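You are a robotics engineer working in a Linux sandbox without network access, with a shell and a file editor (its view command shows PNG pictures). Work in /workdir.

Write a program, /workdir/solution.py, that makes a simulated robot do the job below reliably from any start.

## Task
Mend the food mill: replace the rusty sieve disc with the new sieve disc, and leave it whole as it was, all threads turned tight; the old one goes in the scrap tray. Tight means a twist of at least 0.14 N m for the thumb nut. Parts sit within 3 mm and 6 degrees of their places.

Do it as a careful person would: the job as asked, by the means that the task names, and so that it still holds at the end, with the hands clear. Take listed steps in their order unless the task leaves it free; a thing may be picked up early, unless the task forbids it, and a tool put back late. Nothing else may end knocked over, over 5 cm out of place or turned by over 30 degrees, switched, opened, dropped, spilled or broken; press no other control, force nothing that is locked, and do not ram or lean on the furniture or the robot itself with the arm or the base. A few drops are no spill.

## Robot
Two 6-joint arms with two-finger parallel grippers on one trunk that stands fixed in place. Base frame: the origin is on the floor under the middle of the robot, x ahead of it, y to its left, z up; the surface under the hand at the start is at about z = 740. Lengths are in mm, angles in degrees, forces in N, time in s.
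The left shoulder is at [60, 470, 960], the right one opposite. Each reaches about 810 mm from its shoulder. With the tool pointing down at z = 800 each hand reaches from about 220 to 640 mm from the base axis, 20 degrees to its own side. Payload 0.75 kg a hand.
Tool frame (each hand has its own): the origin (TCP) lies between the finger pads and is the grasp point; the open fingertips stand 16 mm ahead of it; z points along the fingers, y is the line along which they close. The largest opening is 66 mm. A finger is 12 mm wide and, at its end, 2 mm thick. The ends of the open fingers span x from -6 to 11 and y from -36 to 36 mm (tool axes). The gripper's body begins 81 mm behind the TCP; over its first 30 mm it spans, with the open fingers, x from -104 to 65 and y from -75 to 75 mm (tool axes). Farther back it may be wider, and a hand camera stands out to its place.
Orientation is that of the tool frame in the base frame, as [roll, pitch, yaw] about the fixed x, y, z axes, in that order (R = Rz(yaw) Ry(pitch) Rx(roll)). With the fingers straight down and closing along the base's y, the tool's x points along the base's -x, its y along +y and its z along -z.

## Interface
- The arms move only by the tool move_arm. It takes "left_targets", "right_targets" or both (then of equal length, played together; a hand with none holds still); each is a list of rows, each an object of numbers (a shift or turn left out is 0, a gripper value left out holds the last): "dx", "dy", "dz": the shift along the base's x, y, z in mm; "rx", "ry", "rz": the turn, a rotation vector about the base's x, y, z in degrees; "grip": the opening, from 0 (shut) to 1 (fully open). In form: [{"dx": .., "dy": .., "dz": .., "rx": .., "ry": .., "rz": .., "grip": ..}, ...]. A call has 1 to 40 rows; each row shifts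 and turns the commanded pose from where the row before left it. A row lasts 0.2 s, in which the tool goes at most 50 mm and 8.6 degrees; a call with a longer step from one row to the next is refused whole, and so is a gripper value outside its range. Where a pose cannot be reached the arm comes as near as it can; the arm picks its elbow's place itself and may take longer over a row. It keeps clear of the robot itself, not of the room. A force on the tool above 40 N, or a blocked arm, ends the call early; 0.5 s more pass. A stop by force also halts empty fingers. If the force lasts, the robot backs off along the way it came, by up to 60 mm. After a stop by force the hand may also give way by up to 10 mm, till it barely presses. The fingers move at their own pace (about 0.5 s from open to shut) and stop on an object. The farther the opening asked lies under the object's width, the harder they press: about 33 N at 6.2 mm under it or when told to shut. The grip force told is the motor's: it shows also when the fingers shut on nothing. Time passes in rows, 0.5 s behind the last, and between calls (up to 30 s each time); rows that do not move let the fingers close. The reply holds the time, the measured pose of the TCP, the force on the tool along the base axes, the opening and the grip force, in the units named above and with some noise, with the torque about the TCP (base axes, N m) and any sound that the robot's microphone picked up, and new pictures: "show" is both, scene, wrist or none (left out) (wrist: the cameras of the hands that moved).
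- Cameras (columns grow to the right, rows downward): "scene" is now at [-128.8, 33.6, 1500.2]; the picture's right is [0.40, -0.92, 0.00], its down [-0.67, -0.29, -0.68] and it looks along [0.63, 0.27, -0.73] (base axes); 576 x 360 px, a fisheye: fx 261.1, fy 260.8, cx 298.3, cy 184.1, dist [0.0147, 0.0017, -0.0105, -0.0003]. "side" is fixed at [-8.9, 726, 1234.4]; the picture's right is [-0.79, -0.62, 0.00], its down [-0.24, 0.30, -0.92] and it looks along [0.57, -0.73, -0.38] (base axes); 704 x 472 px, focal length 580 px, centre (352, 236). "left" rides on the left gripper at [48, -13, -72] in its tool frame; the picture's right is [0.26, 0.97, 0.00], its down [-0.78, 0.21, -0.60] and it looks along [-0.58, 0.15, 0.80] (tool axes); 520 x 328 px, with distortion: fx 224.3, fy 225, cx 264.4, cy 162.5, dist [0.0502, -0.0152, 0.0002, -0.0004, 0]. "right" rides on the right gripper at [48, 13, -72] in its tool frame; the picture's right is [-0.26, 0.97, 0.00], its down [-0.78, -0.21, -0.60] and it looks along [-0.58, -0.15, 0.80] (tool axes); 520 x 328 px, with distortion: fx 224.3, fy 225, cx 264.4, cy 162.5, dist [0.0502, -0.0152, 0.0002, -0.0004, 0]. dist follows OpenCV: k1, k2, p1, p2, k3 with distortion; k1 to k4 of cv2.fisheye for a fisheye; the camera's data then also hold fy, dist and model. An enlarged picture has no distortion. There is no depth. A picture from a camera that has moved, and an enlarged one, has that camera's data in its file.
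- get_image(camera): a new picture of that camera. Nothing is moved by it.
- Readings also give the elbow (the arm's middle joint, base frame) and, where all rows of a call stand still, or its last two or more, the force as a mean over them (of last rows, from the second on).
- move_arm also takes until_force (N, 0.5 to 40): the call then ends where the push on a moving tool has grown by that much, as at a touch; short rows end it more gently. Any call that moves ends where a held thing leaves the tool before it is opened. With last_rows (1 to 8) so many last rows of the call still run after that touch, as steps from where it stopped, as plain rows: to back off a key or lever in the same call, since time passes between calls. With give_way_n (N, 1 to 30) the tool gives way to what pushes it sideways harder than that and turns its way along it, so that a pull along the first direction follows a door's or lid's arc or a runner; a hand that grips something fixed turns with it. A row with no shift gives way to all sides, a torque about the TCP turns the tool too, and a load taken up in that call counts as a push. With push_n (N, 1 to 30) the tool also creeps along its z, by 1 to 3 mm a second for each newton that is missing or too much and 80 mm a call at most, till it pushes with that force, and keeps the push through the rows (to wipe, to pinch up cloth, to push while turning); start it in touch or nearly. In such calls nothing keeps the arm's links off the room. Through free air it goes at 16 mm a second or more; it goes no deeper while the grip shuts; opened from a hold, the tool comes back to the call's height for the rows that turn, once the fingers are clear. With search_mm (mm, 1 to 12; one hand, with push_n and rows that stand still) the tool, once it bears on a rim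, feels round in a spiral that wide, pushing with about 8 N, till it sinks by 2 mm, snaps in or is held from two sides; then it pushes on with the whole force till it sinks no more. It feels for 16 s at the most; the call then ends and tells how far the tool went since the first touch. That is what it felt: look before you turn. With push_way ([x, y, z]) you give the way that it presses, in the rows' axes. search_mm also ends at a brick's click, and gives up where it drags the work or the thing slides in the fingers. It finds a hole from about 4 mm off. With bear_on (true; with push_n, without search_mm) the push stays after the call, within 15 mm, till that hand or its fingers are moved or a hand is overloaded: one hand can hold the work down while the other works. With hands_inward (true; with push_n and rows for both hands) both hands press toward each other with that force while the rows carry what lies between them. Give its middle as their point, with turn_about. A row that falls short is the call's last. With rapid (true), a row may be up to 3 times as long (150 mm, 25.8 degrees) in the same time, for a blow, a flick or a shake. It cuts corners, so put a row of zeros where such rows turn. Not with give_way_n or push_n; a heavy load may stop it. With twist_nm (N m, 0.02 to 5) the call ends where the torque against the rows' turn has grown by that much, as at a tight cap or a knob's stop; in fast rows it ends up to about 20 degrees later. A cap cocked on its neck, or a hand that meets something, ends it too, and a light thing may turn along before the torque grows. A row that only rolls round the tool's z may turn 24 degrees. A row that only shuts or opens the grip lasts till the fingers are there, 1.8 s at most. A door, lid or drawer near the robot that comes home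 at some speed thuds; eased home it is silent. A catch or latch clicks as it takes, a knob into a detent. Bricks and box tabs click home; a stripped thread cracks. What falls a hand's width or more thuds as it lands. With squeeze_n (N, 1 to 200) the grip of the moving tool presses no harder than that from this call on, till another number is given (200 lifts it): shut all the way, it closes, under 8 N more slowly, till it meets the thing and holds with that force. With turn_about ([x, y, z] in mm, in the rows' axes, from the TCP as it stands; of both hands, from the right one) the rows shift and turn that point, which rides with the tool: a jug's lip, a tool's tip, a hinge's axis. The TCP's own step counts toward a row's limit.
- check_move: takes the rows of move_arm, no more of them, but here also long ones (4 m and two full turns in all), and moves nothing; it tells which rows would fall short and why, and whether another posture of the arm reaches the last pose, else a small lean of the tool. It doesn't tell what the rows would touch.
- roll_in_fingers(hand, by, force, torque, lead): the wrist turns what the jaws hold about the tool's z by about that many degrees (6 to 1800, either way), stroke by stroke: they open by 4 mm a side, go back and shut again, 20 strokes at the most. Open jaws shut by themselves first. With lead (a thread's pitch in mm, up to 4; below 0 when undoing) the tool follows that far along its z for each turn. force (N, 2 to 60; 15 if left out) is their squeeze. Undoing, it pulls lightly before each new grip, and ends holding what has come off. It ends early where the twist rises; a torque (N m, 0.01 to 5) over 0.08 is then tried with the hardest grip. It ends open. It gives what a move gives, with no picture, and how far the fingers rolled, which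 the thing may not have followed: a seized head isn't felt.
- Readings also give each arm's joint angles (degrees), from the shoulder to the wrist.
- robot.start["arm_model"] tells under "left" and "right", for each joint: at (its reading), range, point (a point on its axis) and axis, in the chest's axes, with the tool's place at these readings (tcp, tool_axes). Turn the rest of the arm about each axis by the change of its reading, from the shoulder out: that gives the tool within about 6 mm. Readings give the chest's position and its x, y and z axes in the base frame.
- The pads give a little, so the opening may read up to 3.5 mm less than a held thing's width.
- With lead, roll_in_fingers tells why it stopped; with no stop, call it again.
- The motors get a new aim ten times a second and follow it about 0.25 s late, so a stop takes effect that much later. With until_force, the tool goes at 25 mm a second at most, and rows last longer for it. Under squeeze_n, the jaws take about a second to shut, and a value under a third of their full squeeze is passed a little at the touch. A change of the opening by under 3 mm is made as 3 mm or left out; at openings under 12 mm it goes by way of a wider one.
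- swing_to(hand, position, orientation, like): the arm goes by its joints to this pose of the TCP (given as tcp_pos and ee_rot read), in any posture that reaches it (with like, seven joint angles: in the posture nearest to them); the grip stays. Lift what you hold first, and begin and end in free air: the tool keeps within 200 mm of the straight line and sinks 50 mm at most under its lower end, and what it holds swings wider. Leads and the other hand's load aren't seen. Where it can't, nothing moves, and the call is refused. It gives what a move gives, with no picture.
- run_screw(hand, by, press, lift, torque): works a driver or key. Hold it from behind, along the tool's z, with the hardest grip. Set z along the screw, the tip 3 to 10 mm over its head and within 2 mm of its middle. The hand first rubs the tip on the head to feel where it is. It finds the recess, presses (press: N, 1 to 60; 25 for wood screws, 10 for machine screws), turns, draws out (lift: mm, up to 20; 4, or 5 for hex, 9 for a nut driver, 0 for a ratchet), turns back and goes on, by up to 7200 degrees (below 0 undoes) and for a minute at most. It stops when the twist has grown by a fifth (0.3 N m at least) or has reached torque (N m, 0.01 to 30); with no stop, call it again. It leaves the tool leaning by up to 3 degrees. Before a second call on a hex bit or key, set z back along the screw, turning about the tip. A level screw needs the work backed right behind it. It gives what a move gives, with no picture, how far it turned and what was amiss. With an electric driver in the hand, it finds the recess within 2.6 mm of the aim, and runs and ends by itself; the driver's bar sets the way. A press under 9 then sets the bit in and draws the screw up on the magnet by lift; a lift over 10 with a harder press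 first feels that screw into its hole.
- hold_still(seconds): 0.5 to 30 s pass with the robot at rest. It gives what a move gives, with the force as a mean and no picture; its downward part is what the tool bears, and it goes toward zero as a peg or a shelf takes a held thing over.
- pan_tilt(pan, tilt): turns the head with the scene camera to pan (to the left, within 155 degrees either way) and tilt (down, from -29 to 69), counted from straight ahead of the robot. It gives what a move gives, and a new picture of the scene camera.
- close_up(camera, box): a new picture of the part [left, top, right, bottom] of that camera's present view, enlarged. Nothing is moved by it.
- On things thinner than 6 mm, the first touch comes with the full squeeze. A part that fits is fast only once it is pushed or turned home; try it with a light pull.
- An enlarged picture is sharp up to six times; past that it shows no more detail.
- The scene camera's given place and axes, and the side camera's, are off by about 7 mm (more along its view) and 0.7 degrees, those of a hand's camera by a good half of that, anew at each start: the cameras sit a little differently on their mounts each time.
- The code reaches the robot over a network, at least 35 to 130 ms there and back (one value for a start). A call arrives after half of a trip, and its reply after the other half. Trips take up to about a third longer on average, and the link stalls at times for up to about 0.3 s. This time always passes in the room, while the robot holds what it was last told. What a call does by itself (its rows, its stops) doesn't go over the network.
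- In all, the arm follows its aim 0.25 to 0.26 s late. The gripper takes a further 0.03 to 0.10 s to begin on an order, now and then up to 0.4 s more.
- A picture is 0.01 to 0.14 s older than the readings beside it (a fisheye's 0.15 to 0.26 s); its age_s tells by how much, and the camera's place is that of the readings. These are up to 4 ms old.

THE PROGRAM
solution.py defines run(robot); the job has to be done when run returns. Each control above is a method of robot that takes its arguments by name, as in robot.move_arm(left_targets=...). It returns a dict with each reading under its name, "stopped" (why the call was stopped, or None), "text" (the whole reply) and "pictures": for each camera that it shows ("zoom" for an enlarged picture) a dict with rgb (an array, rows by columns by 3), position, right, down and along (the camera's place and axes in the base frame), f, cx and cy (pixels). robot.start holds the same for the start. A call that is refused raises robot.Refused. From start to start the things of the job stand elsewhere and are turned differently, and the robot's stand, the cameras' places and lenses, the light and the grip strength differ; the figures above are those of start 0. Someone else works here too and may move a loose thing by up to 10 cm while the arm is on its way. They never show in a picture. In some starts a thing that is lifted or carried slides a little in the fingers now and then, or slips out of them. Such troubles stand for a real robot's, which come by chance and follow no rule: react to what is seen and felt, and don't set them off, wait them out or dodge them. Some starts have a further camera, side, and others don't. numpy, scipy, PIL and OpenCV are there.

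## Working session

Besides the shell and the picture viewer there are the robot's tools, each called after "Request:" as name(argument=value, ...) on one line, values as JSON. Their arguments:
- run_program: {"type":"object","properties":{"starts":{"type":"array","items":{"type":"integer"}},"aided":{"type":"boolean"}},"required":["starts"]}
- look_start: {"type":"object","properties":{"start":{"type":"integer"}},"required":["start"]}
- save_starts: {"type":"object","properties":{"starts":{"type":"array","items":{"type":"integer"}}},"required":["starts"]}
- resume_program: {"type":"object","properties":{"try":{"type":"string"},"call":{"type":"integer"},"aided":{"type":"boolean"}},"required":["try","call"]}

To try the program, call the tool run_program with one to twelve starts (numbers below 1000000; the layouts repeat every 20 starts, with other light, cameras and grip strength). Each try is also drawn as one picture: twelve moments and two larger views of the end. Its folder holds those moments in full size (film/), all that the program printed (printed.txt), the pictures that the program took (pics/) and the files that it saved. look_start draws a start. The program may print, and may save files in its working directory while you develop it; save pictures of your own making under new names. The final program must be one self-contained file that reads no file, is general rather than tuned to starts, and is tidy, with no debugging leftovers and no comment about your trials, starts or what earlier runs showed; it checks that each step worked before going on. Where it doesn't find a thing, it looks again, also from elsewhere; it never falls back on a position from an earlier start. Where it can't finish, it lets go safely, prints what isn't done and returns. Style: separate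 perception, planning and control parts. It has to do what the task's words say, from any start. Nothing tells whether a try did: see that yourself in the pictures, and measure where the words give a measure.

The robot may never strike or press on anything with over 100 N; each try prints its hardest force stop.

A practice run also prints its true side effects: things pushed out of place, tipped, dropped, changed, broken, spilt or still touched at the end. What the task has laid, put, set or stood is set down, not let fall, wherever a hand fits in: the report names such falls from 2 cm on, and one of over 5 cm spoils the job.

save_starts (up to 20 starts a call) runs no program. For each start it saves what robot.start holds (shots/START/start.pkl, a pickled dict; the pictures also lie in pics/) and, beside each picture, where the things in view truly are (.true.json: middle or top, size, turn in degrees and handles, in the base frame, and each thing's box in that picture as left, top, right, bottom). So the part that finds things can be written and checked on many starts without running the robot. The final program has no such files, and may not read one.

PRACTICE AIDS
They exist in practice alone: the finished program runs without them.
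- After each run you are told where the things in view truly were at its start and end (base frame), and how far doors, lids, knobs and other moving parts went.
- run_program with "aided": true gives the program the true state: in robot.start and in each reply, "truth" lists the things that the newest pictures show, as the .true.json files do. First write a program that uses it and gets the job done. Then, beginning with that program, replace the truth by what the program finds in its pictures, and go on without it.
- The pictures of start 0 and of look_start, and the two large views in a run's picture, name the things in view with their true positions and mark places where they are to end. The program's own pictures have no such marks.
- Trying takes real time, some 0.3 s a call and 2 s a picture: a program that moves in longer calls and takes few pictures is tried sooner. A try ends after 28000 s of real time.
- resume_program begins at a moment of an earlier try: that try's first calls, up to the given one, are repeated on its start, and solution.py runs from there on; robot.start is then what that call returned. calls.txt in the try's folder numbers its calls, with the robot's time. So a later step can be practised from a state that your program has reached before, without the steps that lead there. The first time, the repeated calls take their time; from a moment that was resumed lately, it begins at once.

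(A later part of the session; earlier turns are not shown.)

```bash
cd /workdir; sed -n 301,600p src/d_fit.py
```

```text
    return np.clip((agreed / shown - 0.5) / 0.25, 0, 1)


def every_way_up(part, guesses):
    """Poses of a round part at the first few places of some guesses, with its axis in all directions."""
    spots = []
    for spot in (carry(at, part.middle) for at in guesses):
        if all(np.linalg.norm(spot - other) > 12 for other in spots):
            spots.append(spot)
    return [pose(spot, turn((0, 0, azimuth)) @ turn((0, lean, 0))) @ pose(-part.middle)
            for spot in spots[:3] for lean in range(0, 181, 30)
            for azimuth in np.linspace(0, 360, int(1 + 11 * np.sin(np.radians(lean))), endpoint=False)]


def lowered_to(part, at, height):
    """A pose moved up or down till the part's lowest corner is at a height."""
    return raised(at, height - carry(at, part.shape.corners)[:, 2].min())


def propped(disc, bowl):
    """Poses in which a disc stands on its rim and leans on the bowl's outside, hub out or in."""
    space, poses = Space([bowl.placed]), []
    for azimuth, lean in itertools.product(range(0, 360, 8), (72, 252)):
        tries = (lowered_to(disc, bowl.pose @ upright(0, 0, 0, azimuth) @ pose((far, 0, 0), turn((0, lean, 0))), BENCH)
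                 for far in range(102, 135, 3))
        poses += itertools.islice((at for at in tries if space.room([(disc.shape, at)], 3, 0) > -1), 1)
    return poses


def fit_fallen(part, guesses, views, others):
    """The best fit of a fallen part from some rough guesses, and its support; it lies on something, not in it."""
    space, found = Space(others), [(at, 0.0) for at in guesses]
    for shift, angle in ((8, 16), (4, 10), (2, 5)):
        found = [max(fit(part.shape, at, views, wobble(part, at, shift, angle), others, 1 + (shift < 8)),
                     (at, support), key=lambda entry: entry[1]) for at, support in found]
        borne = [entry for entry in found if -4 - shift < space.room([(part.shape, entry[0])], 8) < shift / 2 + 1.5]
        found = sorted(borne, key=lambda entry: -entry[1])[:5]
    return found[0] if found else (None, 0.0)


def alike(thing, first, second, shift, angle):
    """Whether two poses of a thing differ by less than this, its symmetry aside."""
    between = inverse(first) @ second
    twist = abs(wrap(yaw_of(between), thing.period)) if thing.period else 0.0
    return np.linalg.norm(between[:3, 3]) < shift and max(lean_of(between), twist) < angle


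def nearest_alike(thing, at, former):
    """Of the poses that look like this one, that which is turned least from a former one."""
    twist = yaw_of(inverse(at) @ former)
    return at @ upright(0, 0, 0, twist - wrap(twist, thing.period) if thing.period else twist)


def grid(low, high, spacing, height=BENCH):
    xs, ys = (np.arange(a, b + 1e-6, spacing) for a, b in zip(low[:2], high[:2]))
    return np.stack(np.meshgrid(xs, ys, [height]), -1).reshape(-1, 3)


def rests_of(thing):
    """The ways in which a thing can lie on the bench, as poses at the origin; upright first."""
    if not thing.seat:
        return [np.eye(4)]
    corners = thing.shape.corners
    hulls = [ConvexHull(solid.corners) for solid in thing.shape.solids]
    centre = np.average([hull.points.mean(0) for hull in hulls], axis=0, weights=[hull.volume for hull in hulls])
    hull, rests = ConvexHull(corners), [np.eye(4)]
    for plane in hull.equations:
        face = corners[np.abs(corners @ plane[:3] + plane[3]) < 0.8]
        rotation = Rotation.align_vectors([-UP], [plane[:3]])[0].as_matrix()
        rim = cv2.convexHull((face @ rotation.T)[:, :2].astype(np.float32))
        stable = cv2.pointPolygonTest(rim, tuple((rotation @ centre)[:2]), True) > -1
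        if stable and not any(same_rest(thing, rotation[2], rest[2, :3]) for rest in rests):
            rests.append(pose(-plane[3] * UP, rotation))
    return rests


def same_rest(thing, first, second):
    """Whether two ways up, in a thing's frame, are about the same but for its symmetry."""
    twist = azimuth_of(first) - azimuth_of(second)
    return first @ turn((0, 0, twist - (wrap(twist, thing.period) if thing.period else 0))) @ second > np.cos(0.3)


class Scene:
    """What is known of the things on the bench."""

    def __init__(self):
        self.bowl = Thing("food mill", bowl_shape(), "any", 360)
        self.bowl.core = Shape(HANDLE).layer(0.5, np.inf)
        self.tray = Thing("scrap tray", tray_shape(), "steel", 90)
        self.leaflet = Thing("leaflet", leaflet_shape(), "steel", 360)
        self.old = Thing("rusty disc", disc_shape(), "rust", 0, seat=33, grip=15, width=20.2)
        self.new = Thing("new disc", disc_shape(), "steel", 0, seat=33, grip=15, width=20.2)
        self.paddle = Thing("paddle", paddle_shape(), "steel", 120, seat=37, grip=66, width=18.2,
                            holds=[(0, 0, 78), (0, 0, 52)], bore=22.7)
        self.bridge = Thing("bridge", bridge_shape(), "any", 180, seat=92, grip=12.5, width=31.9,
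                            holds=[(0, 0, 16.5), (0, 0, 8)], passes=(125, 103))
        self.crank = Thing("crank", crank_shape(), "red", 360, seat=125, grip=12.5, width=23.6,
                           holds=[(0, 0, 8), KNOB])
        self.nut = Thing("thumb nut", nut_shape(), "black", 0, seat=146, grip=11.5, width=29.9,
                         holds=[(0, 0, 8)], rest=6, passes=(TIP,))
        self.discs = [self.old, self.new]
        self.parts = [*self.discs, self.paddle, self.bridge, self.crank, self.nut]
        self.things = [self.bowl, self.tray, self.leaflet, *self.parts]

    def placed(self, *left_out):
        return [thing.placed for thing in self.things if thing.pose is not None and thing not in left_out]

    def seat(self, part):
        return self.bowl.pose @ upright(0, 0, part.seat, part.yaw_in_mill)

    def carried_by(self, thing):
        return [part for part in self.parts if (part.in_mill or part.astray) and thing is self.bowl]

    def covered(self, thing, points, eye):
        """Which of these points the mill or the leaflet hides from an eye that looks for a thing."""
        hidden = np.zeros(len(points), bool)
        for other in (self.bowl, self.leaflet):
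            if other is not thing and other.pose is not None:
                back = inverse(other.pose)
                hidden |= other.shape.hides(carry(back, eye), carry(back, points), 3)
        return hidden

    def evident(self, thing, at, views):
        """From 0 to 1, how well the views show a part, or the mill's red handle, in its colour at a pose."""
        if thing.core is None:
            return 1.0
        points, colour = carry(at, thing.core[::len(thing.core) // 300 + 1]), thing.colour if thing.seat else "red"
        shares = [(sample(colour_mask(view, colour).astype(np.uint8), view.project(points)[None], False)[0]
                   * in_sight(view, points, self.placed(thing))).mean() for view in views]
        return min(max(shares) / 0.4, 1.0)

    def put(self, thing, at):
        """Takes a thing to be at a pose; the mill takes its parts along."""
        if thing.pose is not None:
            at = nearest_alike(thing, at, thing.pose)
        for part in self.carried_by(thing):
            part.pose = at @ inverse(thing.pose) @ part.pose
        thing.pose = at

    def refit(self, thing, views, steps, least=0.33):
        """Fits a thing anew, round its known pose; False if the pictures don't confirm it."""
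        at, support = fit(thing.shape, thing.pose, views, steps, self.placed(thing))
        if support >= least:
            self.put(thing, at)
        return support >= least

    def anchor(self, view):
        """Shifts a view so that it sees the mill just where that is known to be."""
        steps = np.c_[3 * view.pose[:3, :2].T, np.zeros((2, 3))]
        at, support = fit(*self.bowl.placed, [view], steps, self.placed(self.bowl), tries=1)
        if support > 0.4:
            view.pose = shifted(view.pose, (self.bowl.pose - at)[:3, 3])

    def follow_mill(self, views, shift):
        """Fits the mill anew, and makes the views agree on it; a view in which it is covered tells nothing."""
        views = [view for view in views if len(seen_edges(*self.bowl.placed, view, self.placed(self.bowl))[0]) > 10]
        if views and not any(self.refit(self.bowl, [view], freedom(shift, shift / 2 + 1)) for view in views):
            raise Lost(self.bowl)
        if len(views) > 1:
            for view in views:
                self.anchor(view)
            self.refit(self.bowl, views, freedom(1, 1))

    def sightings(self, thing, views, rests, low=(215, -700), high=(820, 510)):
        """The poses that a thing may have, by each of these views alone: best first, with their support."""
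        spacing = float(np.clip(thing.radius / 6, 3, 10))
        spots, found = grid(low, high, spacing), []
        for view, rest in itertools.product(views, rests):
            seen = spots[view.inside(view.project(spots), 10)]
            seen = seen[~self.covered(thing, seen + 0.4 * thing.height * UP, view.eye)]
            turns = [upright(0, 0, 0, yaw) @ rest
                     for yaw in np.arange(0, 360 if lean_of(rest) % 179 > 1 else max(thing.period, 1), 8)]
            for guess in scan(thing, view, turns, seen, spacing, 5 if rest is rests[0] else 3) if len(seen) else []:
                at, support = fit(thing.shape, guess, [view], freedom(1.3 * spacing, 6), self.placed(thing))
                found.append((at, support * self.evident(thing, at, [view])))
        others = Space(self.placed(thing, *self.carried_by(thing)))
        return sorted((entry for entry in found if others.room([(thing.shape, entry[0])], 5, 0) > -12),
                      key=lambda entry: -entry[1])

    def identify(self, thing, views):
        """The pose near its known one at which a thing fits some close views best, and its support."""
        origin, others = thing.pose[:3, 3], self.placed(thing)
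        reach = 35 + (thing.radius if thing.seat else 0)
        guesses = [at for at, _ in self.sightings(thing, views, rests_of(thing), origin - reach, origin + reach)[:8]]
        found = [fit(thing.shape, guess, views, freedom(3, 3, 3 * bool(thing.seat)), others) for guess in guesses]
        if thing.seat:
            flip = pose(thing.middle, turn((180, 0, 0))) @ pose(-thing.middle)
            at, support = fit_fallen(thing, guesses + [at @ flip for at in guesses if not thing.period], views, others)
            found += [(at, support - 0.04)] if support else []
        else:
            found.append(fit(*thing.placed, views, freedom(8, 5), others))
        return max(((at, support * self.evident(thing, at, views)) for at, support in found),
                   key=lambda entry: entry[1], default=(None, 0.0))

    def fit_on_spindle(self, part, views, heights=(0,)):
        """The pose on the spindle at which a part fits some views best, and its support."""
        guesses = [self.seat(part) @ upright(0, 0, height, yaw) for height in heights
                   for yaw in wrap(np.arange(0, max(part.period, 1), 15), part.period or 360)]
        return max((fit(part.shape, guess, views, freedom(1, 9, 2, 3), self.placed(part), 1)
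                    for guess in guesses), key=lambda entry: entry[1])

    def fit_lodged(self, disc, views):
        """The pose in or against the bowl at which a disc fits some views best, and its support."""
        def likely(at):
            return (bowl.room([(disc.shape, at)], 6, 0) < 5 and faces_shown(at, views, others) > 0.5
                    and self.evident(disc, at, views) > 0.5)

        bowl, others = Space([self.bowl.placed]), self.placed(disc)
        guesses = [*itertools.islice(filter(likely, disc_poses(disc, views, self.bowl.pose, 40)), 12),
                   *filter(likely, propped(disc, self.bowl))]
        at, support = fit_fallen(disc, guesses, views, others)
        return at, support and support * likely(at)

    def search_bowl(self, part, views):
        """Sees if a part is on the spindle, or else loose in or at the bowl; False if the views show neither."""
        needed, others = 0.22 if part.in_mill else 0.32, self.placed(part)
        threaded, support = self.fit_on_spindle(part, views, (0, 4, 8, 12))
        support *= self.evident(part, threaded, views)
        if part in self.discs:
            support *= faces_shown(threaded, views, others)
            part.pose, loose_support = self.fit_lodged(part, views)
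        else:
            guesses = Cloud(part.colour, views, self.bowl.pose, others).poses(part, 30)
            guesses = every_way_up(part, guesses) if part.radius < 20 else guesses[:15]
            part.pose, loose_support = fit_fallen(part, guesses, views, others)
        if loose_support < max(0.36, support + 0.04):
            part.pose = threaded if support > needed else None
        if part.pose is None:
            part.in_mill = False
            return False
        shift, _, lean, _ = self.off_seat(part)
        part.in_mill = shift < 5 and lean < 20
        part.astray = not part.in_mill
        return True

    def off_seat(self, part):
        """A part's shift across the spindle, its height over its seat, its lean and its twist."""
        between = inverse(self.seat(part)) @ part.pose
        twist = wrap(yaw_of(between), part.period) if part.period else 0.0
        return np.linalg.norm(between[:2, 3]), between[2, 3], lean_of(between), twist

    def seated(self, part):
        """Whether a part lies as it should when it has been put on the spindle."""
        if not part.in_mill:
            return False
        shift, height, lean, twist = self.off_seat(part)
        return shift < 4 and height < part.rest + 2.5 and lean < 7 and (abs(twist) < 4 or part is self.crank)
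```

```bash
cd /workdir; cat src/e_plan.py
```

```text
# =============================================================================
# Planning: grasps, places, viewpoints and routes
# =============================================================================

TILT = 26.0                         # the hand leans by this, so that the spindle passes its palm
SPARE = 14.0                        # how much wider than a hub the fingers open
HOVER = 45.0                        # the hand waits this far over a grasp
LEEWAY = 25.0                       # room round a carried part, which may slide in the fingers
SLACK = 1.5                         # by so much a part on the spindle can yield to the hand
UPRIGHT = 15.0                      # a part that leans more than this has fallen over
TIPPED, LEANED = 24.0, 32.0         # how a disc slopes when it is taken by its rim from the bench, and when it is left
MIDWAY = np.array([300, 0, BENCH])  # both arms reach the bench round here
WORKTOP = (238, -600), (680, 490)   # corners of the part of the bench where things may be put


def ease(chain, *tools):
    """How comfortably an arm reaches all these poses; negative where it doesn't."""
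    least = np.inf
    for tool in tools:
        q = chain.posture(tool)
        room = chain.room(q)
        if room < 3:
            return -1.0
        least = min(least, min(room, 25) * (1 - abs(q[3]) / 250 - abs(q[5]) / 600))
    return least


def grasp_at(hold, azimuth, tilt, roll=0):
    """The tool's pose in a part's frame, when the pads lie on either side of a point."""
    return pose(hold, hand_axes(azimuth, tilt, roll)) @ pose(-PAD)


def pinched(grasp):
    """Whether a grasp takes a disc by the two faces of its rim."""
    return abs(grasp[2, 1]) > 0.7


def width_for(part, grasp):
    return PLATE if pinched(grasp) else part.width


def opening_for(part, grasp):
    """How wide the fingers open round a part."""
    return OPEN if pinched(grasp) and not part.astray else width_for(part, grasp) + SPARE


def drawn_back(tool, grasp, far):
    """A tool's pose on its way off a part: straight up from a hub, along the fingers from a rim."""
    return tool @ pose((0, 0, -far)) if pinched(grasp) else raised(tool, far)


def standing(part):
    """A part's pose without the little lean that it may have."""
    if part.astray or lean_of(part.pose) > UPRIGHT:
        return part.pose
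    return upright(*carry(part.pose, (0, 0, part.grip)) - part.grip * UP, yaw_of(part.pose))


def alike_poses(part, at):
    """The poses in which a part looks the same as in this one."""
    return [at @ upright(0, 0, 0, yaw) for yaw in range(0, 360, part.period or 10)]


def lift_for(part):
    """How far over its seat a part is clear of the spindle."""
    return TIP - part.seat + LEEWAY


def way_out(scene, part):
    """How far a part has to be lifted from where it lies."""
    if part.in_mill:
        return lift_for(part) - scene.off_seat(part)[1]
    if part.astray:
        return max(HOVER, BENCH + RIM + LEEWAY - part.outline[:, 2].min())
    space = Space(scene.placed(part))
    needed = min(space.room([part.placed], 5, 0) - 1, 4)
    return next((height - 5 for height in np.arange(10, HOVER + 1, 5)
                 if space.room([(part.shape, raised(part.pose, height))], 5, 0) < needed), HOVER)


def worth(chain, space, part, at, grasp, lift, needed=2.0):
    """How good it is to take or leave a part at a pose with a grasp; negative without the needed room."""
    tool, opening = at @ grasp, opening_for(part, grasp)
    if tool[2, 2] > -0.3:
        return -1.0
    way = [drawn_back(tool, grasp, far) for far in (0, 10, 22, 45, max(lift, 60))]
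    comfort = ease(chain, tool, raised(tool, lift), *(way[-1:] if pinched(grasp) else []))
    if comfort < 0:
        return -1.0
    room, own = 10.0, Space([(part.shape, at)])
    for hand in (hand_at(step, opening) for step in way):
        room = min(room, space.room(hand, 10, BENCH - 3), 10 if own.room(hand, 4, 0) > 0.5 else 0)
        if room < needed:
            return -1.0
    return comfort + room + own.room(hand_at(tool, opening), 4, 0)


def best_seat(chain, space, scene, part, grasp, needed=2.0):
    """The worth of seating a part with a grasp, and the pose for it; rather just as it was than only alike."""
    poses = alike_poses(part, scene.seat(part))
    values = np.array([worth(chain, space, part, at, grasp, lift_for(part), needed) for at in poses])
    values[1:] *= 0.1 if part.period else 1
    return values.max(), poses[values.argmax()]


def grasps_for(chain, space, part, at, lift, needed=2.0):
    """The grasps that take an upright part at a pose, with their worth, best first."""
    grasps = [grasp_at(part.holds[0], azimuth, TILT) for azimuth in range(0, 360, 10)]
    options = [(worth(chain, space, part, at, grasp, lift, needed), grasp) for grasp in grasps]
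    return sorted((option for option in options if option[0] > 0), key=lambda option: -option[0])


def grasp_for_seat(chain, space, scene, part, at):
    """The best grasp that takes a part at a pose and also seats it, or None."""
    options = grasps_for(chain, space, part, at, HOVER)
    if part.period:
        options = [(min(value, best_seat(chain, space, scene, part, grasp)[0]), grasp) for value, grasp in options]
    value, grasp = max(options, key=lambda option: option[0], default=(-1, None))
    return grasp if value > 0 else None


def places_for(chain, scene, space, part, grasp, near, rest=np.eye(4)):
    """Poses on the bench at which a held part can be left, those near a point first.

    A disc that is held by its rim is left sloping, hub up, so that it settles flat.
    """
    if pinched(grasp):
        rest = lowered_to(part, pose(rotation=turn((0, -LEANED, 0))), 0)
    spots = grid(*WORKTOP, 20)
    reach = np.linalg.norm((spots - chain.shoulder)[:, :2], axis=1)
    cost = np.linalg.norm((spots - near)[:, :2], axis=1) + 0.8 * np.abs(reach - 420)
    for thing in scene.things:
        if thing.pose is not None and thing is not part:
            low = carry(thing.pose, thing.shape.skin[::4])
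            gaps = np.linalg.norm(spots[:, None, :2] - low[:, :2], axis=2).min(1)
            gaps[np.linalg.norm((spots - thing.pose[:3, 3])[:, :2], axis=1) < 80] = 0
            cost += np.where(gaps < 40, np.inf, 3 * np.maximum(min(part.radius, 55) + 55 - gaps, 0))
    options = [(cost[i] + 0.7 * abs(swerve), i, swerve) for i in np.flatnonzero((reach < 680) & np.isfinite(cost))
               for swerve in (0, 30, -30, 60, -60, 90, -90)]
    facing = azimuth_of((rest @ grasp)[:3, 2])
    for _, i, swerve in sorted(options)[:None if pinched(grasp) else 600]:
        at = upright(*spots[i], azimuth_of(spots[i] - chain.shoulder) + swerve - facing) @ rest
        outline = carry(at, part.shape.corners)[:, :2]
        if ((outline >= WORKTOP[0]) & (outline <= WORKTOP[1])).all() and (
                space.room([(part.shape, at)], 30, 0) > 18 and worth(chain, space, part, at, grasp, HOVER) > 12):
            yield at


def free_to_rise(space, part, at, lift):
    return all(space.room([(part.shape, raised(at, height))], 3, 0) >= -2 for height in np.arange(15, lift, 10))


def regrasps(chain, scene, space, part, at, lift, rests):
    """Grasps on a fallen part at a pose, each with a place on the bench where it leaves it in one of these rests."""
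    def handy(tool):
        return tool[2, 2] < -0.35 and abs(tool[2, 1]) < 0.55

    if not free_to_rise(space, part, at, lift):
        return
    grasps = [grasp_at(hold, azimuth, tilt, roll) for hold in part.holds for azimuth in range(0, 360, 10)
              for tilt in range(0, 180, 13) for roll in (0, 180)]
    options = [(worth(chain, space, part, at, grasp, lift), grasp) for grasp in grasps if handy(at @ grasp)]
    options = sorted(((value - 20 * abs((at @ grasp)[2, 1]), grasp) for value, grasp in options if value > 0),
                     key=lambda option: -option[0])
    for rest in rests:
        ways = [(grasp, alike_rest) for _, grasp in options for alike_rest in alike_poses(part, rest)
                if handy(alike_rest @ grasp) and Space([]).room(hand_at(alike_rest @ grasp, OPEN), 1, 0) > 0]
        for grasp, alike_rest in ways[::len(ways) // 20 + 1]:
            places = places_for(chain, scene, space, part, grasp, at[:3, 3], alike_rest)
            yield from ((grasp, place) for place in itertools.islice(places, 1))


def pinch_poses(disc, hold):
    """The poses that a disc may take in fingers that shut on a point of its rim, in groups, the surest first.

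    If it stands on its hub, the shutting fingers tip it; steeper fingers tip it further as they lift it.
    """
    yield alike_poses(disc, disc.pose)
    if lean_of(disc.pose) > 140 and not disc.astray:
        foot, floor = disc.height * UP, disc.outline[:, 2].min()
        tipped = [lowered_to(disc, upright(*carry(disc.pose, foot), yaw) @ pose(rotation=turn((0, 180 + TIPPED, 0)))
                             @ pose(-foot), floor) for yaw in range(0, 360, 10)]
        for more in (0, 10, 18):
            yield [raised(at @ pose(hold, turn((0, more, 0))) @ pose(-hold), -0.3 * more) for at in tipped]


def pinches(chains, scene, space, disc, lift):
    """Steps that set a disc up by its rim, best first."""
    def encloses(tool, opening):
        between = (np.abs(carry(inverse(tool), rim)) < (4, opening / 2, 8)).all(1).any()
        return between and own.room(hand_at(tool, opening), 4, 0) > 3 and space.room(hand_at(tool, PLATE), 3, 0) > 1

    hold, own = np.array([disc.radius - 8, 0, PLATE / 2]), Space([disc.placed])
    rim = carry(disc.pose, hoop(disc.radius, PLATE / 2))
    grasps = [grasp_at(hold, 180, 90, roll) for roll in (90, -90)]
    places = {(chain, i): list(itertools.islice(places_for(chain, scene, space, disc, grasp, disc.pose[:3, 3]), 1))
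              for chain in chains for i, grasp in enumerate(grasps)}
    for poses in pinch_poses(disc, hold):
        options = [(worth(chain, space, disc, at, grasp, lift, 1.0), chain, at, grasp, place)
                   for at in poses for i, grasp in enumerate(grasps) if encloses(at @ grasp, opening_for(disc, grasp))
                   for chain in chains for place in places[chain, i]]
        for value, chain, at, grasp, place in sorted(options, key=lambda option: -option[0]):
            if value > 0 and free_to_rise(space, disc, at, lift):
                yield chain, at, grasp, place


def righting(chains, scene, space, part):
    """A step for a fallen part, or None: an arm's chain, the part's pose in the fingers, the grasp, and a new place.

    The part then lies more nearly upright, or else so that a further step can make it so.
    """
    def steps(at, lift, rests):
        return ((chain, at, *step) for chain in chains for step in regrasps(chain, scene, space, part, at, lift, rests))

    def better(at):
        return [rest for rest in rests if lean_of(rest) < max(lean_of(at) - UPRIGHT, 1)]

    rests, lift = sorted(rests_of(part), key=lean_of), way_out(scene, part)
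    best = next(steps(part.pose, lift, better(part.pose)), None)
    if not best and part in scene.discs:
        best = next(pinches(chains, scene, space, part, lift), None)
    for step in [] if best else itertools.islice(steps(part.pose, lift, rests), 0, 40, 4):
        if next(steps(step[-1], HOVER, better(step[-1])), None):
            return step
        best = best or (step if part.astray else None)
    return best


def viewpoints(chain, space, point, distance, elevations):
    """Postures from which an arm's camera sees a point: (comfort, the camera's place, joints)."""
    mount = chain.mount()
    sight = mount[:3, :3] @ unit(np.array([0, -0.25, 1]))
    radial, found = azimuth_of(point - chain.shoulder), []
    for elevation in elevations:
        for azimuth in radial + np.arange(-105, 106, 15):
            for roll in (0, 35, -35):
                axes = hand_axes(azimuth, 67 - elevation, roll)
                tool = pose(point - axes @ (distance * sight + mount[:3, 3]), axes)
                comfort = ease(chain, tool)
                if comfort > 4 and space.room(hand_at(tool, OPEN), 25) > 20:
                    found.append((comfort - abs(roll) / 10, carry(tool, mount[:3, 3]), chain.posture(tool)))
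    return found


def sweep(start, goal):
    """Joint readings along the even way between two postures."""
    count = int((np.abs(goal - start) / (3.5, 3.5, 4, 7, 7, 7.5)).max()) + 1
    return [start + (goal - start) * i / count for i in range(1, count + 1)]


def straight(chain, q, shift):
    """Joint readings from a posture along a straight shift, as far as the arm can."""
    tool, path = chain.true_pose(q), [q]
    count = int(np.ceil(np.linalg.norm(shift) / 20))
    for i in range(1, count + 1):
        q = chain.true_joints(shifted(tool, shift * i / count), q)
        if chain.room(q) < 1:
            break
        path.append(q)
    return path


def route(chain, room, start, goal, margin):
    """Joint readings that lead to a posture and keep some room (a function of the joints); or None.

    Less than the margin will do on the way out of a tight place, and if there is no other way.
    """
    def clear(path, needed):
        return all(room(q) >= needed for q in path)

    def way_up(q, height):
        for aside in [np.zeros(3)] + [far * heading(azimuth) for far in (40, 80) for azimuth in range(0, 360, 45)]:
            path = straight(chain, q, aside)
            path += straight(chain, path[-1], max(height - chain.true_pose(q)[2, 3], 0) * UP)[1:]
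            if clear(path, min(12, room(q) - 2)):
                return path

    ways = {}
    for needed in (0.8 * margin, min(10, room(start) - 2, room(goal) - 2)):
        for folded, height in itertools.product((False, True), (0, 830, 880, 930, 980, 1040, 1100)):
            if height not in ways:
                ways[height] = way_up(start, height), way_up(goal, height)
            up, down = ways[height]
            if up and down:
                stops = [up[-1], *[np.r_[q[0], 5, 70, 0, 85, q[5]] for q in (start, goal) if folded], down[-1]]
                across = [q for a, b in zip(stops, stops[1:]) for q in sweep(a, b)]
                if clear(across, needed):
                    return up[1:] + across + down[::-1][1:]


def stroke_range(chain, nut):
    """How an arm can best turn the nut: the hand's tilt, and its azimuths as a run of tens."""
    for tilt in (0, 8, 16, 24):
        runs, last = [[]], None
        for azimuth in range(-360, 361, 10):
            tool = stroke_pose(nut, azimuth, tilt)
            q = chain.posture(raised(tool, 12))
            fine = chain.room(q) > 3 and chain.room(chain.posture(tool)) > 3
            if not fine or (last is not None and np.abs(q - last).max() > 25):
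                runs.append([])
            if fine:
                runs[-1].append(azimuth)
            last = q if fine else None
        run = max(runs, key=len)
        if len(run) >= 9:
            spare = max(len(run) - 31, 0) // 2
            return tilt, run[spare:len(run) - spare]
    return None, []


def stroke_pose(nut, azimuth, tilt):
    """The tool's pose for turning the nut."""
    return pose(nut[:3, 3] + (9.5 + tilt / 10) * UP, hand_axes(azimuth, tilt)) @ pose((0, 0, -PAD[2]))


def posture_over(chain, tool, height):
    """A posture at some height over a pose; near the end of the arm's reach, the fingers lean outward."""
    outward = azimuth_of(tool[:3, 3] - chain.shoulder)
    for lean in (0, 4, 8, 12):
        q = chain.posture(displaced(tool, np.r_[height * UP, lean * heading(outward - 90)]))
        if chain.room(q) > 3:
            return q


def resting_posture(chain):
    """Where an arm waits, out of the way and out of the head's sight."""
    return chain.posture(pose((300, 430 * np.sign(chain.shoulder[1]), 1050), hand_axes(0, 0)))


def calibration_postures(chain, space):
    """Postures that show the bench from many sides, with each joint at many angles."""
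    side = np.sign(chain.shoulder[1])
    for x, y, z, azimuth, tilt, roll in [
            (330, 380, 1000, 40, 0, 0), (400, 430, 930, -20, 20, -70), (300, 330, 920, 100, 22, 110),
            (430, 300, 1040, 40, 25, 130), (380, 200, 1000, 80, 25, 100), (300, 160, 1060, -60, 15, -10),
            (400, 80, 1010, 60, 15, 0), (330, 30, 1000, 40, 25, -130), (420, 150, 1060, -10, 25, -160),
            (400, 280, 950, -60, 28, -130), (440, 380, 960, 40, 25, 140), (290, 250, 1080, 210, 20, -170)]:
        tools = [pose((x, side * y, z + more), hand_axes(-side * azimuth, tilt, -side * roll)) for more in (0, 40)]
        for tool in tools:
            if chain.room(chain.posture(tool)) > 3 and space.room(hand_at(tool, OPEN), 40) > 35:
                yield chain.posture(tool)
                break
```

```bash
cd /workdir; cat src/f_arm.py src/g_team.py src/h_eyes.py
```

```text
# =============================================================================
# Control: the arms
# =============================================================================

class Arm:
    """Drives one arm to true poses, making up for the sag and friction of its joints."""

    SAG = np.array([0, 1.45, 0.5, 2.5, 2.5, 0])                 # for a lever of 500 mm
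    FRICTION = np.array([0.14, 0.2, 0.37, 0.1, 0.22, 0.18])     # how far a joint trails its aim
    LOADED_FRICTION = np.array([0, 1.0, 0, 0, 0, 0])            # more for a lever of 500 mm
    LEARNING = np.array([0.2, 0.4, 0.2, 0.2, 0.2, 0.2])
    GIVE = np.array([0.35, 0.3, 0.3, 1.0, 1.0, 0])              # for a torque of 1 N m
    SKEW = 0.3                                                  # how much a push downward also draws inward
    NOISE = np.array([0.02, 0.03, 0.04, 0.08, 0.08, 0.1])       # errors not worth a move

    def __init__(self, robot, side):
        self.robot, self.side = robot, side
        self.chain = Chain(robot.start, side)
        self.load = self.grasp = None       # the part that it holds, and the tool's pose on it
        self.take(robot.start)
        self.aim = self.q.copy()            # the joints of the commanded pose
        self.aim_known = False
        self.bias = np.zeros(6)             # added to the aim while the hand presses
        self.trim = np.zeros(6)             # the sag that the model leaves unexplained
        self.focus = np.zeros(3)            # the point, in the tool frame, that has to be exact

    def take(self, reply):
        """Takes the readings from a reply."""
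        side = self.side
        self.reply = reply
        self.opening = reply[side + "_width"]
        self.force = np.array(reply[side + "_force"])
        self.torque = np.array(reply[side + "_wrist_torque"])
        read = pose(reply[side + "_tcp_pos"],
                    Rotation.from_euler("xyz", reply[side + "_ee_rot"], degrees=True).as_matrix())
        self.q = self.chain.fused(np.array(reply[side + "_joint angles"])[Chain.JOINTS], read)
        if self.load:
            self.load.pose = self.tool @ inverse(self.grasp)
        return reply

    @property
    def tool(self):
        return self.chain.true_pose(self.q)

    @property
    def camera(self):
        return self.tool @ self.chain.mount()

    def bodies(self, tool):
        """The shapes and poses of the hand and its load, were the tool at this pose."""
        return hand_at(tool, self.opening) + ([(self.load.shape, tool @ inverse(self.grasp))] if self.load else [])

    def spine(self, q):
        """Points from the elbow to the fingers."""
        tool, points, _ = self.chain.forward(q)
        wrist = carry(tool, (0, 0, -200))
        return np.vstack([np.linspace(points[2], wrist, 8), np.linspace(wrist, tool[:3, 3], 6)])

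    def swing(self, q):
        """Lets the robot go to a posture, which makes its commanded pose known."""
        read = self.chain.read_pose(q)
        angles = Rotation.from_matrix(read[:3, :3]).as_euler("xyz", degrees=True)
        self.take(self.robot.swing_to(hand=self.side, position=read[:3, 3].tolist(),
                                      orientation=angles.tolist(), like=np.insert(q, 2, 0).tolist()))
        self.aim, self.aim_known = q.copy(), True

    def send(self, rows, **options):
        """Plays rows; False if the robot stopped them and set its aim where it stood."""
        for first in range(0, len(rows), 40):
            self.take(self.robot.move_arm(**{self.side + "_targets": rows[first:first + 40]}, **options))
            stopped = self.reply["stopped"] or "hand out of reach" in self.reply["text"]
            if stopped:
                self.bias = np.zeros(6)
                self.aim, self.aim_known = self.aim_for(self.q), False
            if self.load and (self.opening < width_for(self.load, self.grasp) - 5 or "left the tool" in str(stopped)):
                part, self.load = self.load, None
                raise Dropped(part)
            if stopped:
                return False
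        return True

    def rows_to(self, aim):
        """Rows that bring the commanded pose to these joints."""
        step = difference(self.chain.read_pose(self.aim), self.chain.read_pose(aim))
        rolls = np.abs(aim - self.aim)[:5].max() < 0.01
        count = int(max(np.linalg.norm(step[:3]) / 48, np.linalg.norm(step[3:]) / (23.5 if rolls else 8.4))) + 1
        self.aim = aim
        return [dict(zip(("dx", "dy", "dz", "rx", "ry", "rz"), map(float, step / count)))] * count

    def aim_for(self, q, way=0.0):
        """The aim that brings the joints to q from the given ways, or rests them there."""
        tool, points, axes = self.chain.forward(q)
        lever = -np.cross(axes, carry(tool, (0, 0, -120)) - points)[:, 2] / 500
        lead = way * (self.FRICTION + self.LOADED_FRICTION * np.abs(lever))
        return q - self.SAG * lever - self.trim + self.bias + lead

    def follow(self, path, free=True, **options):
        """Moves through a list of joint readings; False if the robot stopped on the way."""
        if free and not self.aim_known:
            self.swing(self.aim_for(self.q))
        rows, last = [], self.q
        for q in path:
            way = np.clip((q - last) * len(path) / self.NOISE, -1, 1).astype(int)
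            if not rows and len(path) > 1:
                rows += self.rows_to(self.aim_for(last, way))
            rows += self.rows_to(self.aim_for(q, way))
            last = q
        rows += [{}] * 3 + self.rows_to(self.aim_for(last))
        if not self.send(rows, **options):
            return False
        if free:
            self.trim += self.LEARNING * np.abs(way) * np.clip(self.q - last, -0.8, 0.8)
        return True

    def line(self, target, step):
        """Joint readings along the straight way to a true pose."""
        start, path, q = self.tool, [], self.q
        way = difference(start, target)
        count = int(max(np.linalg.norm(way[:3]) / step, np.linalg.norm(way[3:]) / min(7, step / 2))) + 1
        for i in range(1, count + 1):
            q = self.chain.true_joints(displaced(start, way * i / count), q)
            if q is None:
                raise Trouble(f"the {self.side} arm can't reach its goal")
            path.append(q)
        return path

    def error(self, target):
        """Shift of the focus and turn of the tool that are left to a true pose."""
        focus = pose(self.focus)
        return difference(self.tool @ focus, target @ focus)

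    def correction(self, target, allowed):
        """Joint readings for a pose nearby. The shoulder, which sticks most, moves only if it has to."""
        tool, jacobian = self.chain.jacobian(self.q)
        jacobian[:3] += np.radians(np.cross(jacobian[3:].T, tool[:3, :3] @ self.focus)).T
        jacobian, error = jacobian / allowed[:, None], self.error(target) / allowed
        for used in ([1, 0, 1, 1, 1, 1], [1] * 6):
            terms = jacobian * used
            step = np.linalg.solve(terms.T @ terms + 0.1 * np.eye(6), terms.T @ error)
            if np.linalg.norm(error - terms @ step) < 0.7:
                break
        return self.q + step * 3 / max(np.abs(step).max(), 3)

    def settle(self, target, across=0.6, height=1.5, angle=0.7, tries=6):
        """Corrects the pose until it is on the target; gives the error in parts of what is allowed."""
        allowed = np.array([across, across, height, angle, angle, angle])
        for attempt in range(tries + 1):
            left = max(np.linalg.norm(part) for part in np.split(self.error(target) / allowed, [2, 3]))
            if left < 1 or attempt == tries:
                break
            self.follow([self.correction(target, allowed)])
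        return left

    def slide(self, target, step=25.0, **within):
        """Goes straight to a true pose."""
        self.follow(self.line(target, step))
        return self.settle(target, **within)

    def lower(self, target, past=8.0, step=7.0):
        """Goes down to a pose, and past it, until something bears; gives the height that is left."""
        above = -self.error(target)[2]
        while True:
            height = max(above - step, -past)
            self.follow(self.line(raised(target, height), step + 5), free=False)
            before, above = above, -self.error(target)[2]
            if before - above < 1.0 or (height == -past and above < 3 - past):
                break
        self.relax()
        return above

    def relax(self):
        self.bias = np.zeros(6)
        self.send(self.rows_to(self.aim_for(self.q)))

    def press(self, force):
        """Bears straight down on what it holds, until the bias is taken away."""
        way = self.SKEW * heading(azimuth_of(self.tool[:3, 3] - self.chain.shoulder)) - UP
        newton = self.GIVE * np.degrees(way @ self.chain.jacobian(self.q)[1][:3]) / 1000
        asked = force
        for _ in range(4):
            self.bias = asked * newton
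            if not self.send(self.rows_to(self.aim_for(self.q)) + [{}] * 2) or self.force[2] > force - 2:
                break
            asked += min(force - self.force[2], 0.4 * force)

    def grip(self, opening, squeeze=200):
        self.send([{"grip": float(np.clip(opening / OPEN, 0, 1))}], squeeze_n=squeeze)
        return self.opening

    def lens(self, q):
        """Where the hand's camera would look in a posture, and what the fingers would cover."""
        lens, tool = View(self.robot.start["pictures"][self.side]), self.chain.true_pose(q)
        lens.pose, lens.hands = tool @ self.chain.mount(), hand_at(tool, self.opening)[:2]
        return lens

    def look(self, points=None, margin=0.0):
        """A picture from the hand's camera, enlarged round the points if there are any."""
        if points is None:
            reply = self.robot.get_image(camera=self.side)
            view = View(reply["pictures"][self.side])
        else:
            reply = self.robot.close_up(camera=self.side, box=box_round(self.lens(self.q), points, margin))
            view = View(reply["pictures"]["zoom"])
        view.side, view.q = self.side, self.q
        view.pose = self.chain.true_camera(self.q, view.read_pose)
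        view.hands = hand_at(view.pose @ inverse(self.chain.mount()), self.opening)[:2]
        return view


def box_round(lens, points, margin):
    """The part of a camera's view that holds the points, with a margin in mm."""
    points = np.asarray(points, float).reshape(-1, 3)
    pixels = lens.project(points) + 0.5
    seen = pixels[:, 0] > -5e3
    size = np.array([lens.width, lens.height], float)
    if not seen.any():
        return [0.0, 0.0, *size.tolist()]
    rim = margin * lens.scale(points[seen]).max()
    low = np.clip(pixels[seen].min(0) - rim, 0, size)
    high = np.clip(pixels[seen].max(0) + rim, 0, size)
    half = np.maximum((high - low) / 2, size / 12)
    middle = np.clip((low + high) / 2, half, size - half)
    return np.r_[middle - half, middle + half].round(1).tolist()


class Team:
    """Both arms, and their ways round the things and round each other."""

    def __init__(self, robot, scene):
        self.scene = scene
        self.arms = [Arm(robot, "right"), Arm(robot, "left")]

    def other(self, arm):
        return self.arms[arm is self.arms[0]]

    def holder(self, part):
        return next((arm for arm in self.arms if arm.load is part), None)

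    def nearest_first(self, point):
        """Both arms, an empty one before a laden one."""
        return sorted(self.arms, key=lambda arm: (bool(arm.load), np.linalg.norm(arm.chain.shoulder - point)))

    def things(self, *left_out):
        """The room that the robot's body and the things on the bench leave."""
        return Space([(BODY, np.eye(4))] + self.scene.placed(*left_out, *(arm.load for arm in self.arms)))

    def gap(self, arm, q):
        """The room between an arm in a posture and the other one."""
        other = self.other(arm)
        return np.linalg.norm(arm.spine(q)[:, None] - other.spine(other.q), axis=2).min() - 155

    def way(self, arm, q):
        """A route to a posture, past the things and the other arm; or None."""
        other = self.other(arm)
        space = Space([(BODY, np.eye(4))] + self.scene.placed(arm.load, other.load) + other.bodies(other.tool))
        margin = LEEWAY if arm.load else 18.0

        def room(joints):
            return min(space.room(arm.bodies(arm.chain.true_pose(joints)), margin), self.gap(arm, joints))
        return route(arm.chain, room, arm.q, q, margin) if self.gap(arm, q) > 15 else None

    def travel(self, arm, q):
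        """Brings an arm to a posture; the other one makes way if it has to."""
        if q is None:
            raise Trouble(f"the {arm.side} arm can't reach its goal")
        path, other = self.way(arm, q), self.other(arm)
        if not path:
            if not self.way(other, resting_posture(other.chain)):
                self.retire(arm)
            self.retire(other)
            path = self.way(arm, q)
        self.go(arm, path)

    def go(self, arm, path):
        if not path:
            raise Trouble(f"there is no clear way for the {arm.side} arm")
        if not arm.follow(path):
            raise Trouble(f"the {arm.side} arm was stopped on its way")

    def retire(self, arm):
        if np.abs(arm.q - resting_posture(arm.chain)).max() > 3:
            self.go(arm, self.way(arm, resting_posture(arm.chain)))

    def rest(self):
        for arm in sorted(self.arms, key=lambda arm: not self.way(arm, resting_posture(arm.chain))):
            self.retire(arm)


# =============================================================================
# Looking: which pictures to take, and what to learn from them
# =============================================================================

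class Eyes:
    """Takes pictures and keeps the scene up to date."""

    STRIPS = [box((220, 800), (y - 260, y + 260), (BENCH, BENCH + 100)) for y in (-370, 0, 370)]
    BACK = box((560, 880), (-500, 400), (BENCH, BENCH + 290))       # the back of the bench, with what stands there

    def __init__(self, robot, team, scene):
        self.robot, self.team, self.scene = robot, team, scene

    def look(self, arm, points=None, margin=12.0):
        view, other = arm.look(points, margin), self.team.other(arm)
        view.hands += hand_at(other.tool, other.opening)
        return view

    def overviews(self, regions):
        """Enlarged pictures of some regions from the head, with the arms out of the way."""
        self.team.rest()
        lens = View(self.robot.pan_tilt(pan=0, tilt=52)["pictures"]["scene"])
        return [View(self.robot.close_up(camera="scene", box=box_round(lens, region, 0))["pictures"]["zoom"])
                for region in regions]

    def tour(self, middle):
        """Pictures of the bench from the hands, one after another, beginning near a point."""
        spots = grid((320, -520), (700, 360), 220)
        for spot in sorted(spots, key=lambda spot: np.linalg.norm(spot - middle)):
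            for arm in self.team.nearest_first(spot):
                options = viewpoints(arm.chain, self.team.things(), spot, 330, (65,))
                if options:
                    self.team.travel(arm, max(options, key=lambda option: option[0])[2])
                    yield [self.look(arm)]
                    break

    def survey(self):
        """Finds the things, calibrates the arms, and learns how the mill is put together."""
        scene = self.scene
        for arm in self.team.arms:
            arm.swing(resting_posture(arm.chain))
        back, *strips = self.overviews([self.BACK, *self.STRIPS])
        for thing, views, far in ((scene.bowl, strips, 820), (scene.leaflet, [back], 900),
                                  (scene.tray, strips, 820), (scene.new, strips, 820)):
            found = scene.sightings(thing, views, [np.eye(4)], high=(far, 510))
            if found and found[0][1] > 0.15:
                thing.pose = found[0][0]
        self.calibrate()
        views = self.confirm(scene.bowl)
        for part in (scene.bridge, scene.nut, scene.old, scene.crank, scene.paddle):
            part.in_mill, part.pose = True, scene.seat(part)
            if part in (scene.crank, scene.paddle):
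                part.pose, _ = scene.fit_on_spindle(part, views)
                part.yaw_in_mill = yaw_of(inverse(scene.bowl.pose) @ part.pose)
        for thing in (scene.new, scene.tray):
            self.confirm(thing)

    def calibrate(self):
        views = []
        for arm in self.team.arms:
            for q in calibration_postures(arm.chain, self.team.things()):
                self.team.travel(arm, q)
                views.append(arm.look())
            self.team.travel(arm, resting_posture(arm.chain))
        if calibrate({arm.side: arm.chain for arm in self.team.arms}, views) > 0.6:
            raise Trouble("the hands' cameras could not be calibrated")

    def circle(self, thing, count, elevations):
        """Pictures of a thing's place from several sides, by a hand that can get there.

        The first one shows what tells the thing: all of it, or the mill's handle.
        """
        middle = carry(thing.pose, (0, 0, thing.height / 2))
        telling = thing.outline if thing.core is None else carry(thing.pose, thing.core[::len(thing.core) // 40])
        for arm in self.team.nearest_first(middle):
            options = viewpoints(arm.chain, self.team.things(), middle, 190 + min(thing.radius, 100), elevations)
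            options = [(comfort - 100 * self.scene.covered(thing, middle[None], eye)[0], azimuth_of(middle - eye), q)
                       for comfort, eye, q in options]
            views, sides = [], []

            def merit(option):
                value, side, q = option
                if sides:
                    return value + 0.4 * min(90, *(abs(wrap(side - other)) for other in sides))
                return value + 40 * in_sight(arm.lens(q), telling, []).mean()

            while options and len(views) < count:
                _, side, q = max(options, key=merit)
                self.team.travel(arm, q)
                sides.append(side)
                views.append(self.look(arm, thing.outline, 40 * (thing.radius < 150)))
            if views:
                return views
        return []

    def inspect(self, thing, elevations=(40, 55, 70)):
        """Has a close look at a thing; gives the views if they show it near its pose."""
        if thing.pose is None:
            return None
        views = self.circle(thing, 2, elevations)
        at, support = self.scene.identify(thing, views)
        if support < (0.4 if thing.seat else 0.33):
            return None
        self.scene.put(thing, at)
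        return views

    def peer(self, part):
        """Looks into the bowl from all sides for a part; gives the views if they show it."""
        scene = self.scene
        part.in_mill = part.in_mill and scene.off_seat(part)[1] < part.gates[0] - 3
        part.pose, part.astray = scene.seat(part) if part.in_mill else None, False
        views = self.circle(scene.bowl, 4, (55, 70))
        scene.follow_mill(views, 8)
        if scene.paddle.in_mill:
            scene.paddle.pose, _ = scene.fit_on_spindle(scene.paddle, views)
        return views if scene.search_bowl(part, views) else None

    def find(self, thing):
        """Looks all over for a thing that isn't where it was; gives the views that show it, or None."""
        def follow_up(views):
            for guess, support in self.scene.sightings(thing, views, rests_of(thing))[:4]:
                if support > 0.2 and all(np.linalg.norm(guess[:3, 3] - spot) > 35 for spot in tried):
                    tried.append(guess[:3, 3])
                    self.scene.put(thing, guess)
                    confirmed = self.inspect(thing)
                    if confirmed:
                        return confirmed

        middle, tried = np.zeros(3) if thing.pose is None else thing.pose[:3, 3], []
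        searches = [lambda: follow_up(self.overviews(self.STRIPS)), lambda: thing.seat and self.peer(thing)]
        over_bowl = thing.seat and (thing.pose is None or self.scene.off_seat(thing)[0] < 130)
        for search in searches[::-1] if over_bowl else searches:
            views = search()
            if views:
                return views
        return next(filter(None, map(follow_up, self.tour(middle))), None)

    def confirm(self, thing, elevations=(40, 55, 70)):
        """Close views of a thing, wherever it now is."""
        views = self.inspect(thing, elevations) or self.find(thing)
        if not views:
            raise Trouble(f"the {thing.name} is nowhere to be seen")
        return views

    def post(self, worker):
        """Has the other arm watch the top of the mill, across the worker's line of sight; None if it can't."""
        watcher = self.team.other(worker)
        top = carry(self.scene.bowl.pose, (0, 0, 140))
        along = azimuth_of(top - worker.camera[:3, 3])

        def crossing(eye):
            return abs(np.sin(np.radians(azimuth_of(top - eye) - along)))

        x, y, depth = carry(inverse(watcher.camera), top)
        if 260 < depth < 400 and max(abs(x), abs(y + 0.25 * depth)) < 40 and crossing(watcher.camera[:3, 3]) > 0.7:
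            return watcher
        for distance in (310, 380):
            options = viewpoints(watcher.chain, self.team.things(), top, distance, (20, 28))
            for _, _, q in sorted(options, key=lambda option: -option[0] - 30 * crossing(option[1])):
                path = self.team.gap(watcher, q) > 35 and self.team.way(watcher, q)
                if path:
                    self.team.go(watcher, path)
                    return watcher

    def watch(self, watcher, *parts):
        """A picture of the mill's upper half and of these parts."""
        top = carry(self.scene.bowl.pose, box((-100, 100), (-70, 70), (RIM,)))
        return self.look(watcher, np.vstack([top, carry(self.scene.bowl.pose, [(0, 0, TIP + 10)]),
                                             *[part.outline for part in parts]]), 5)

    def check_grip(self, arm, views, share=1.0):
        """Sees how the held part sits in the fingers; False if the views don't show it there."""
        part = arm.load
        if not self.scene.refit(part, views, share * slips(part, arm.tool), least=0.28):
            return False
        arm.grasp = inverse(part.pose) @ arm.tool
        return True
```

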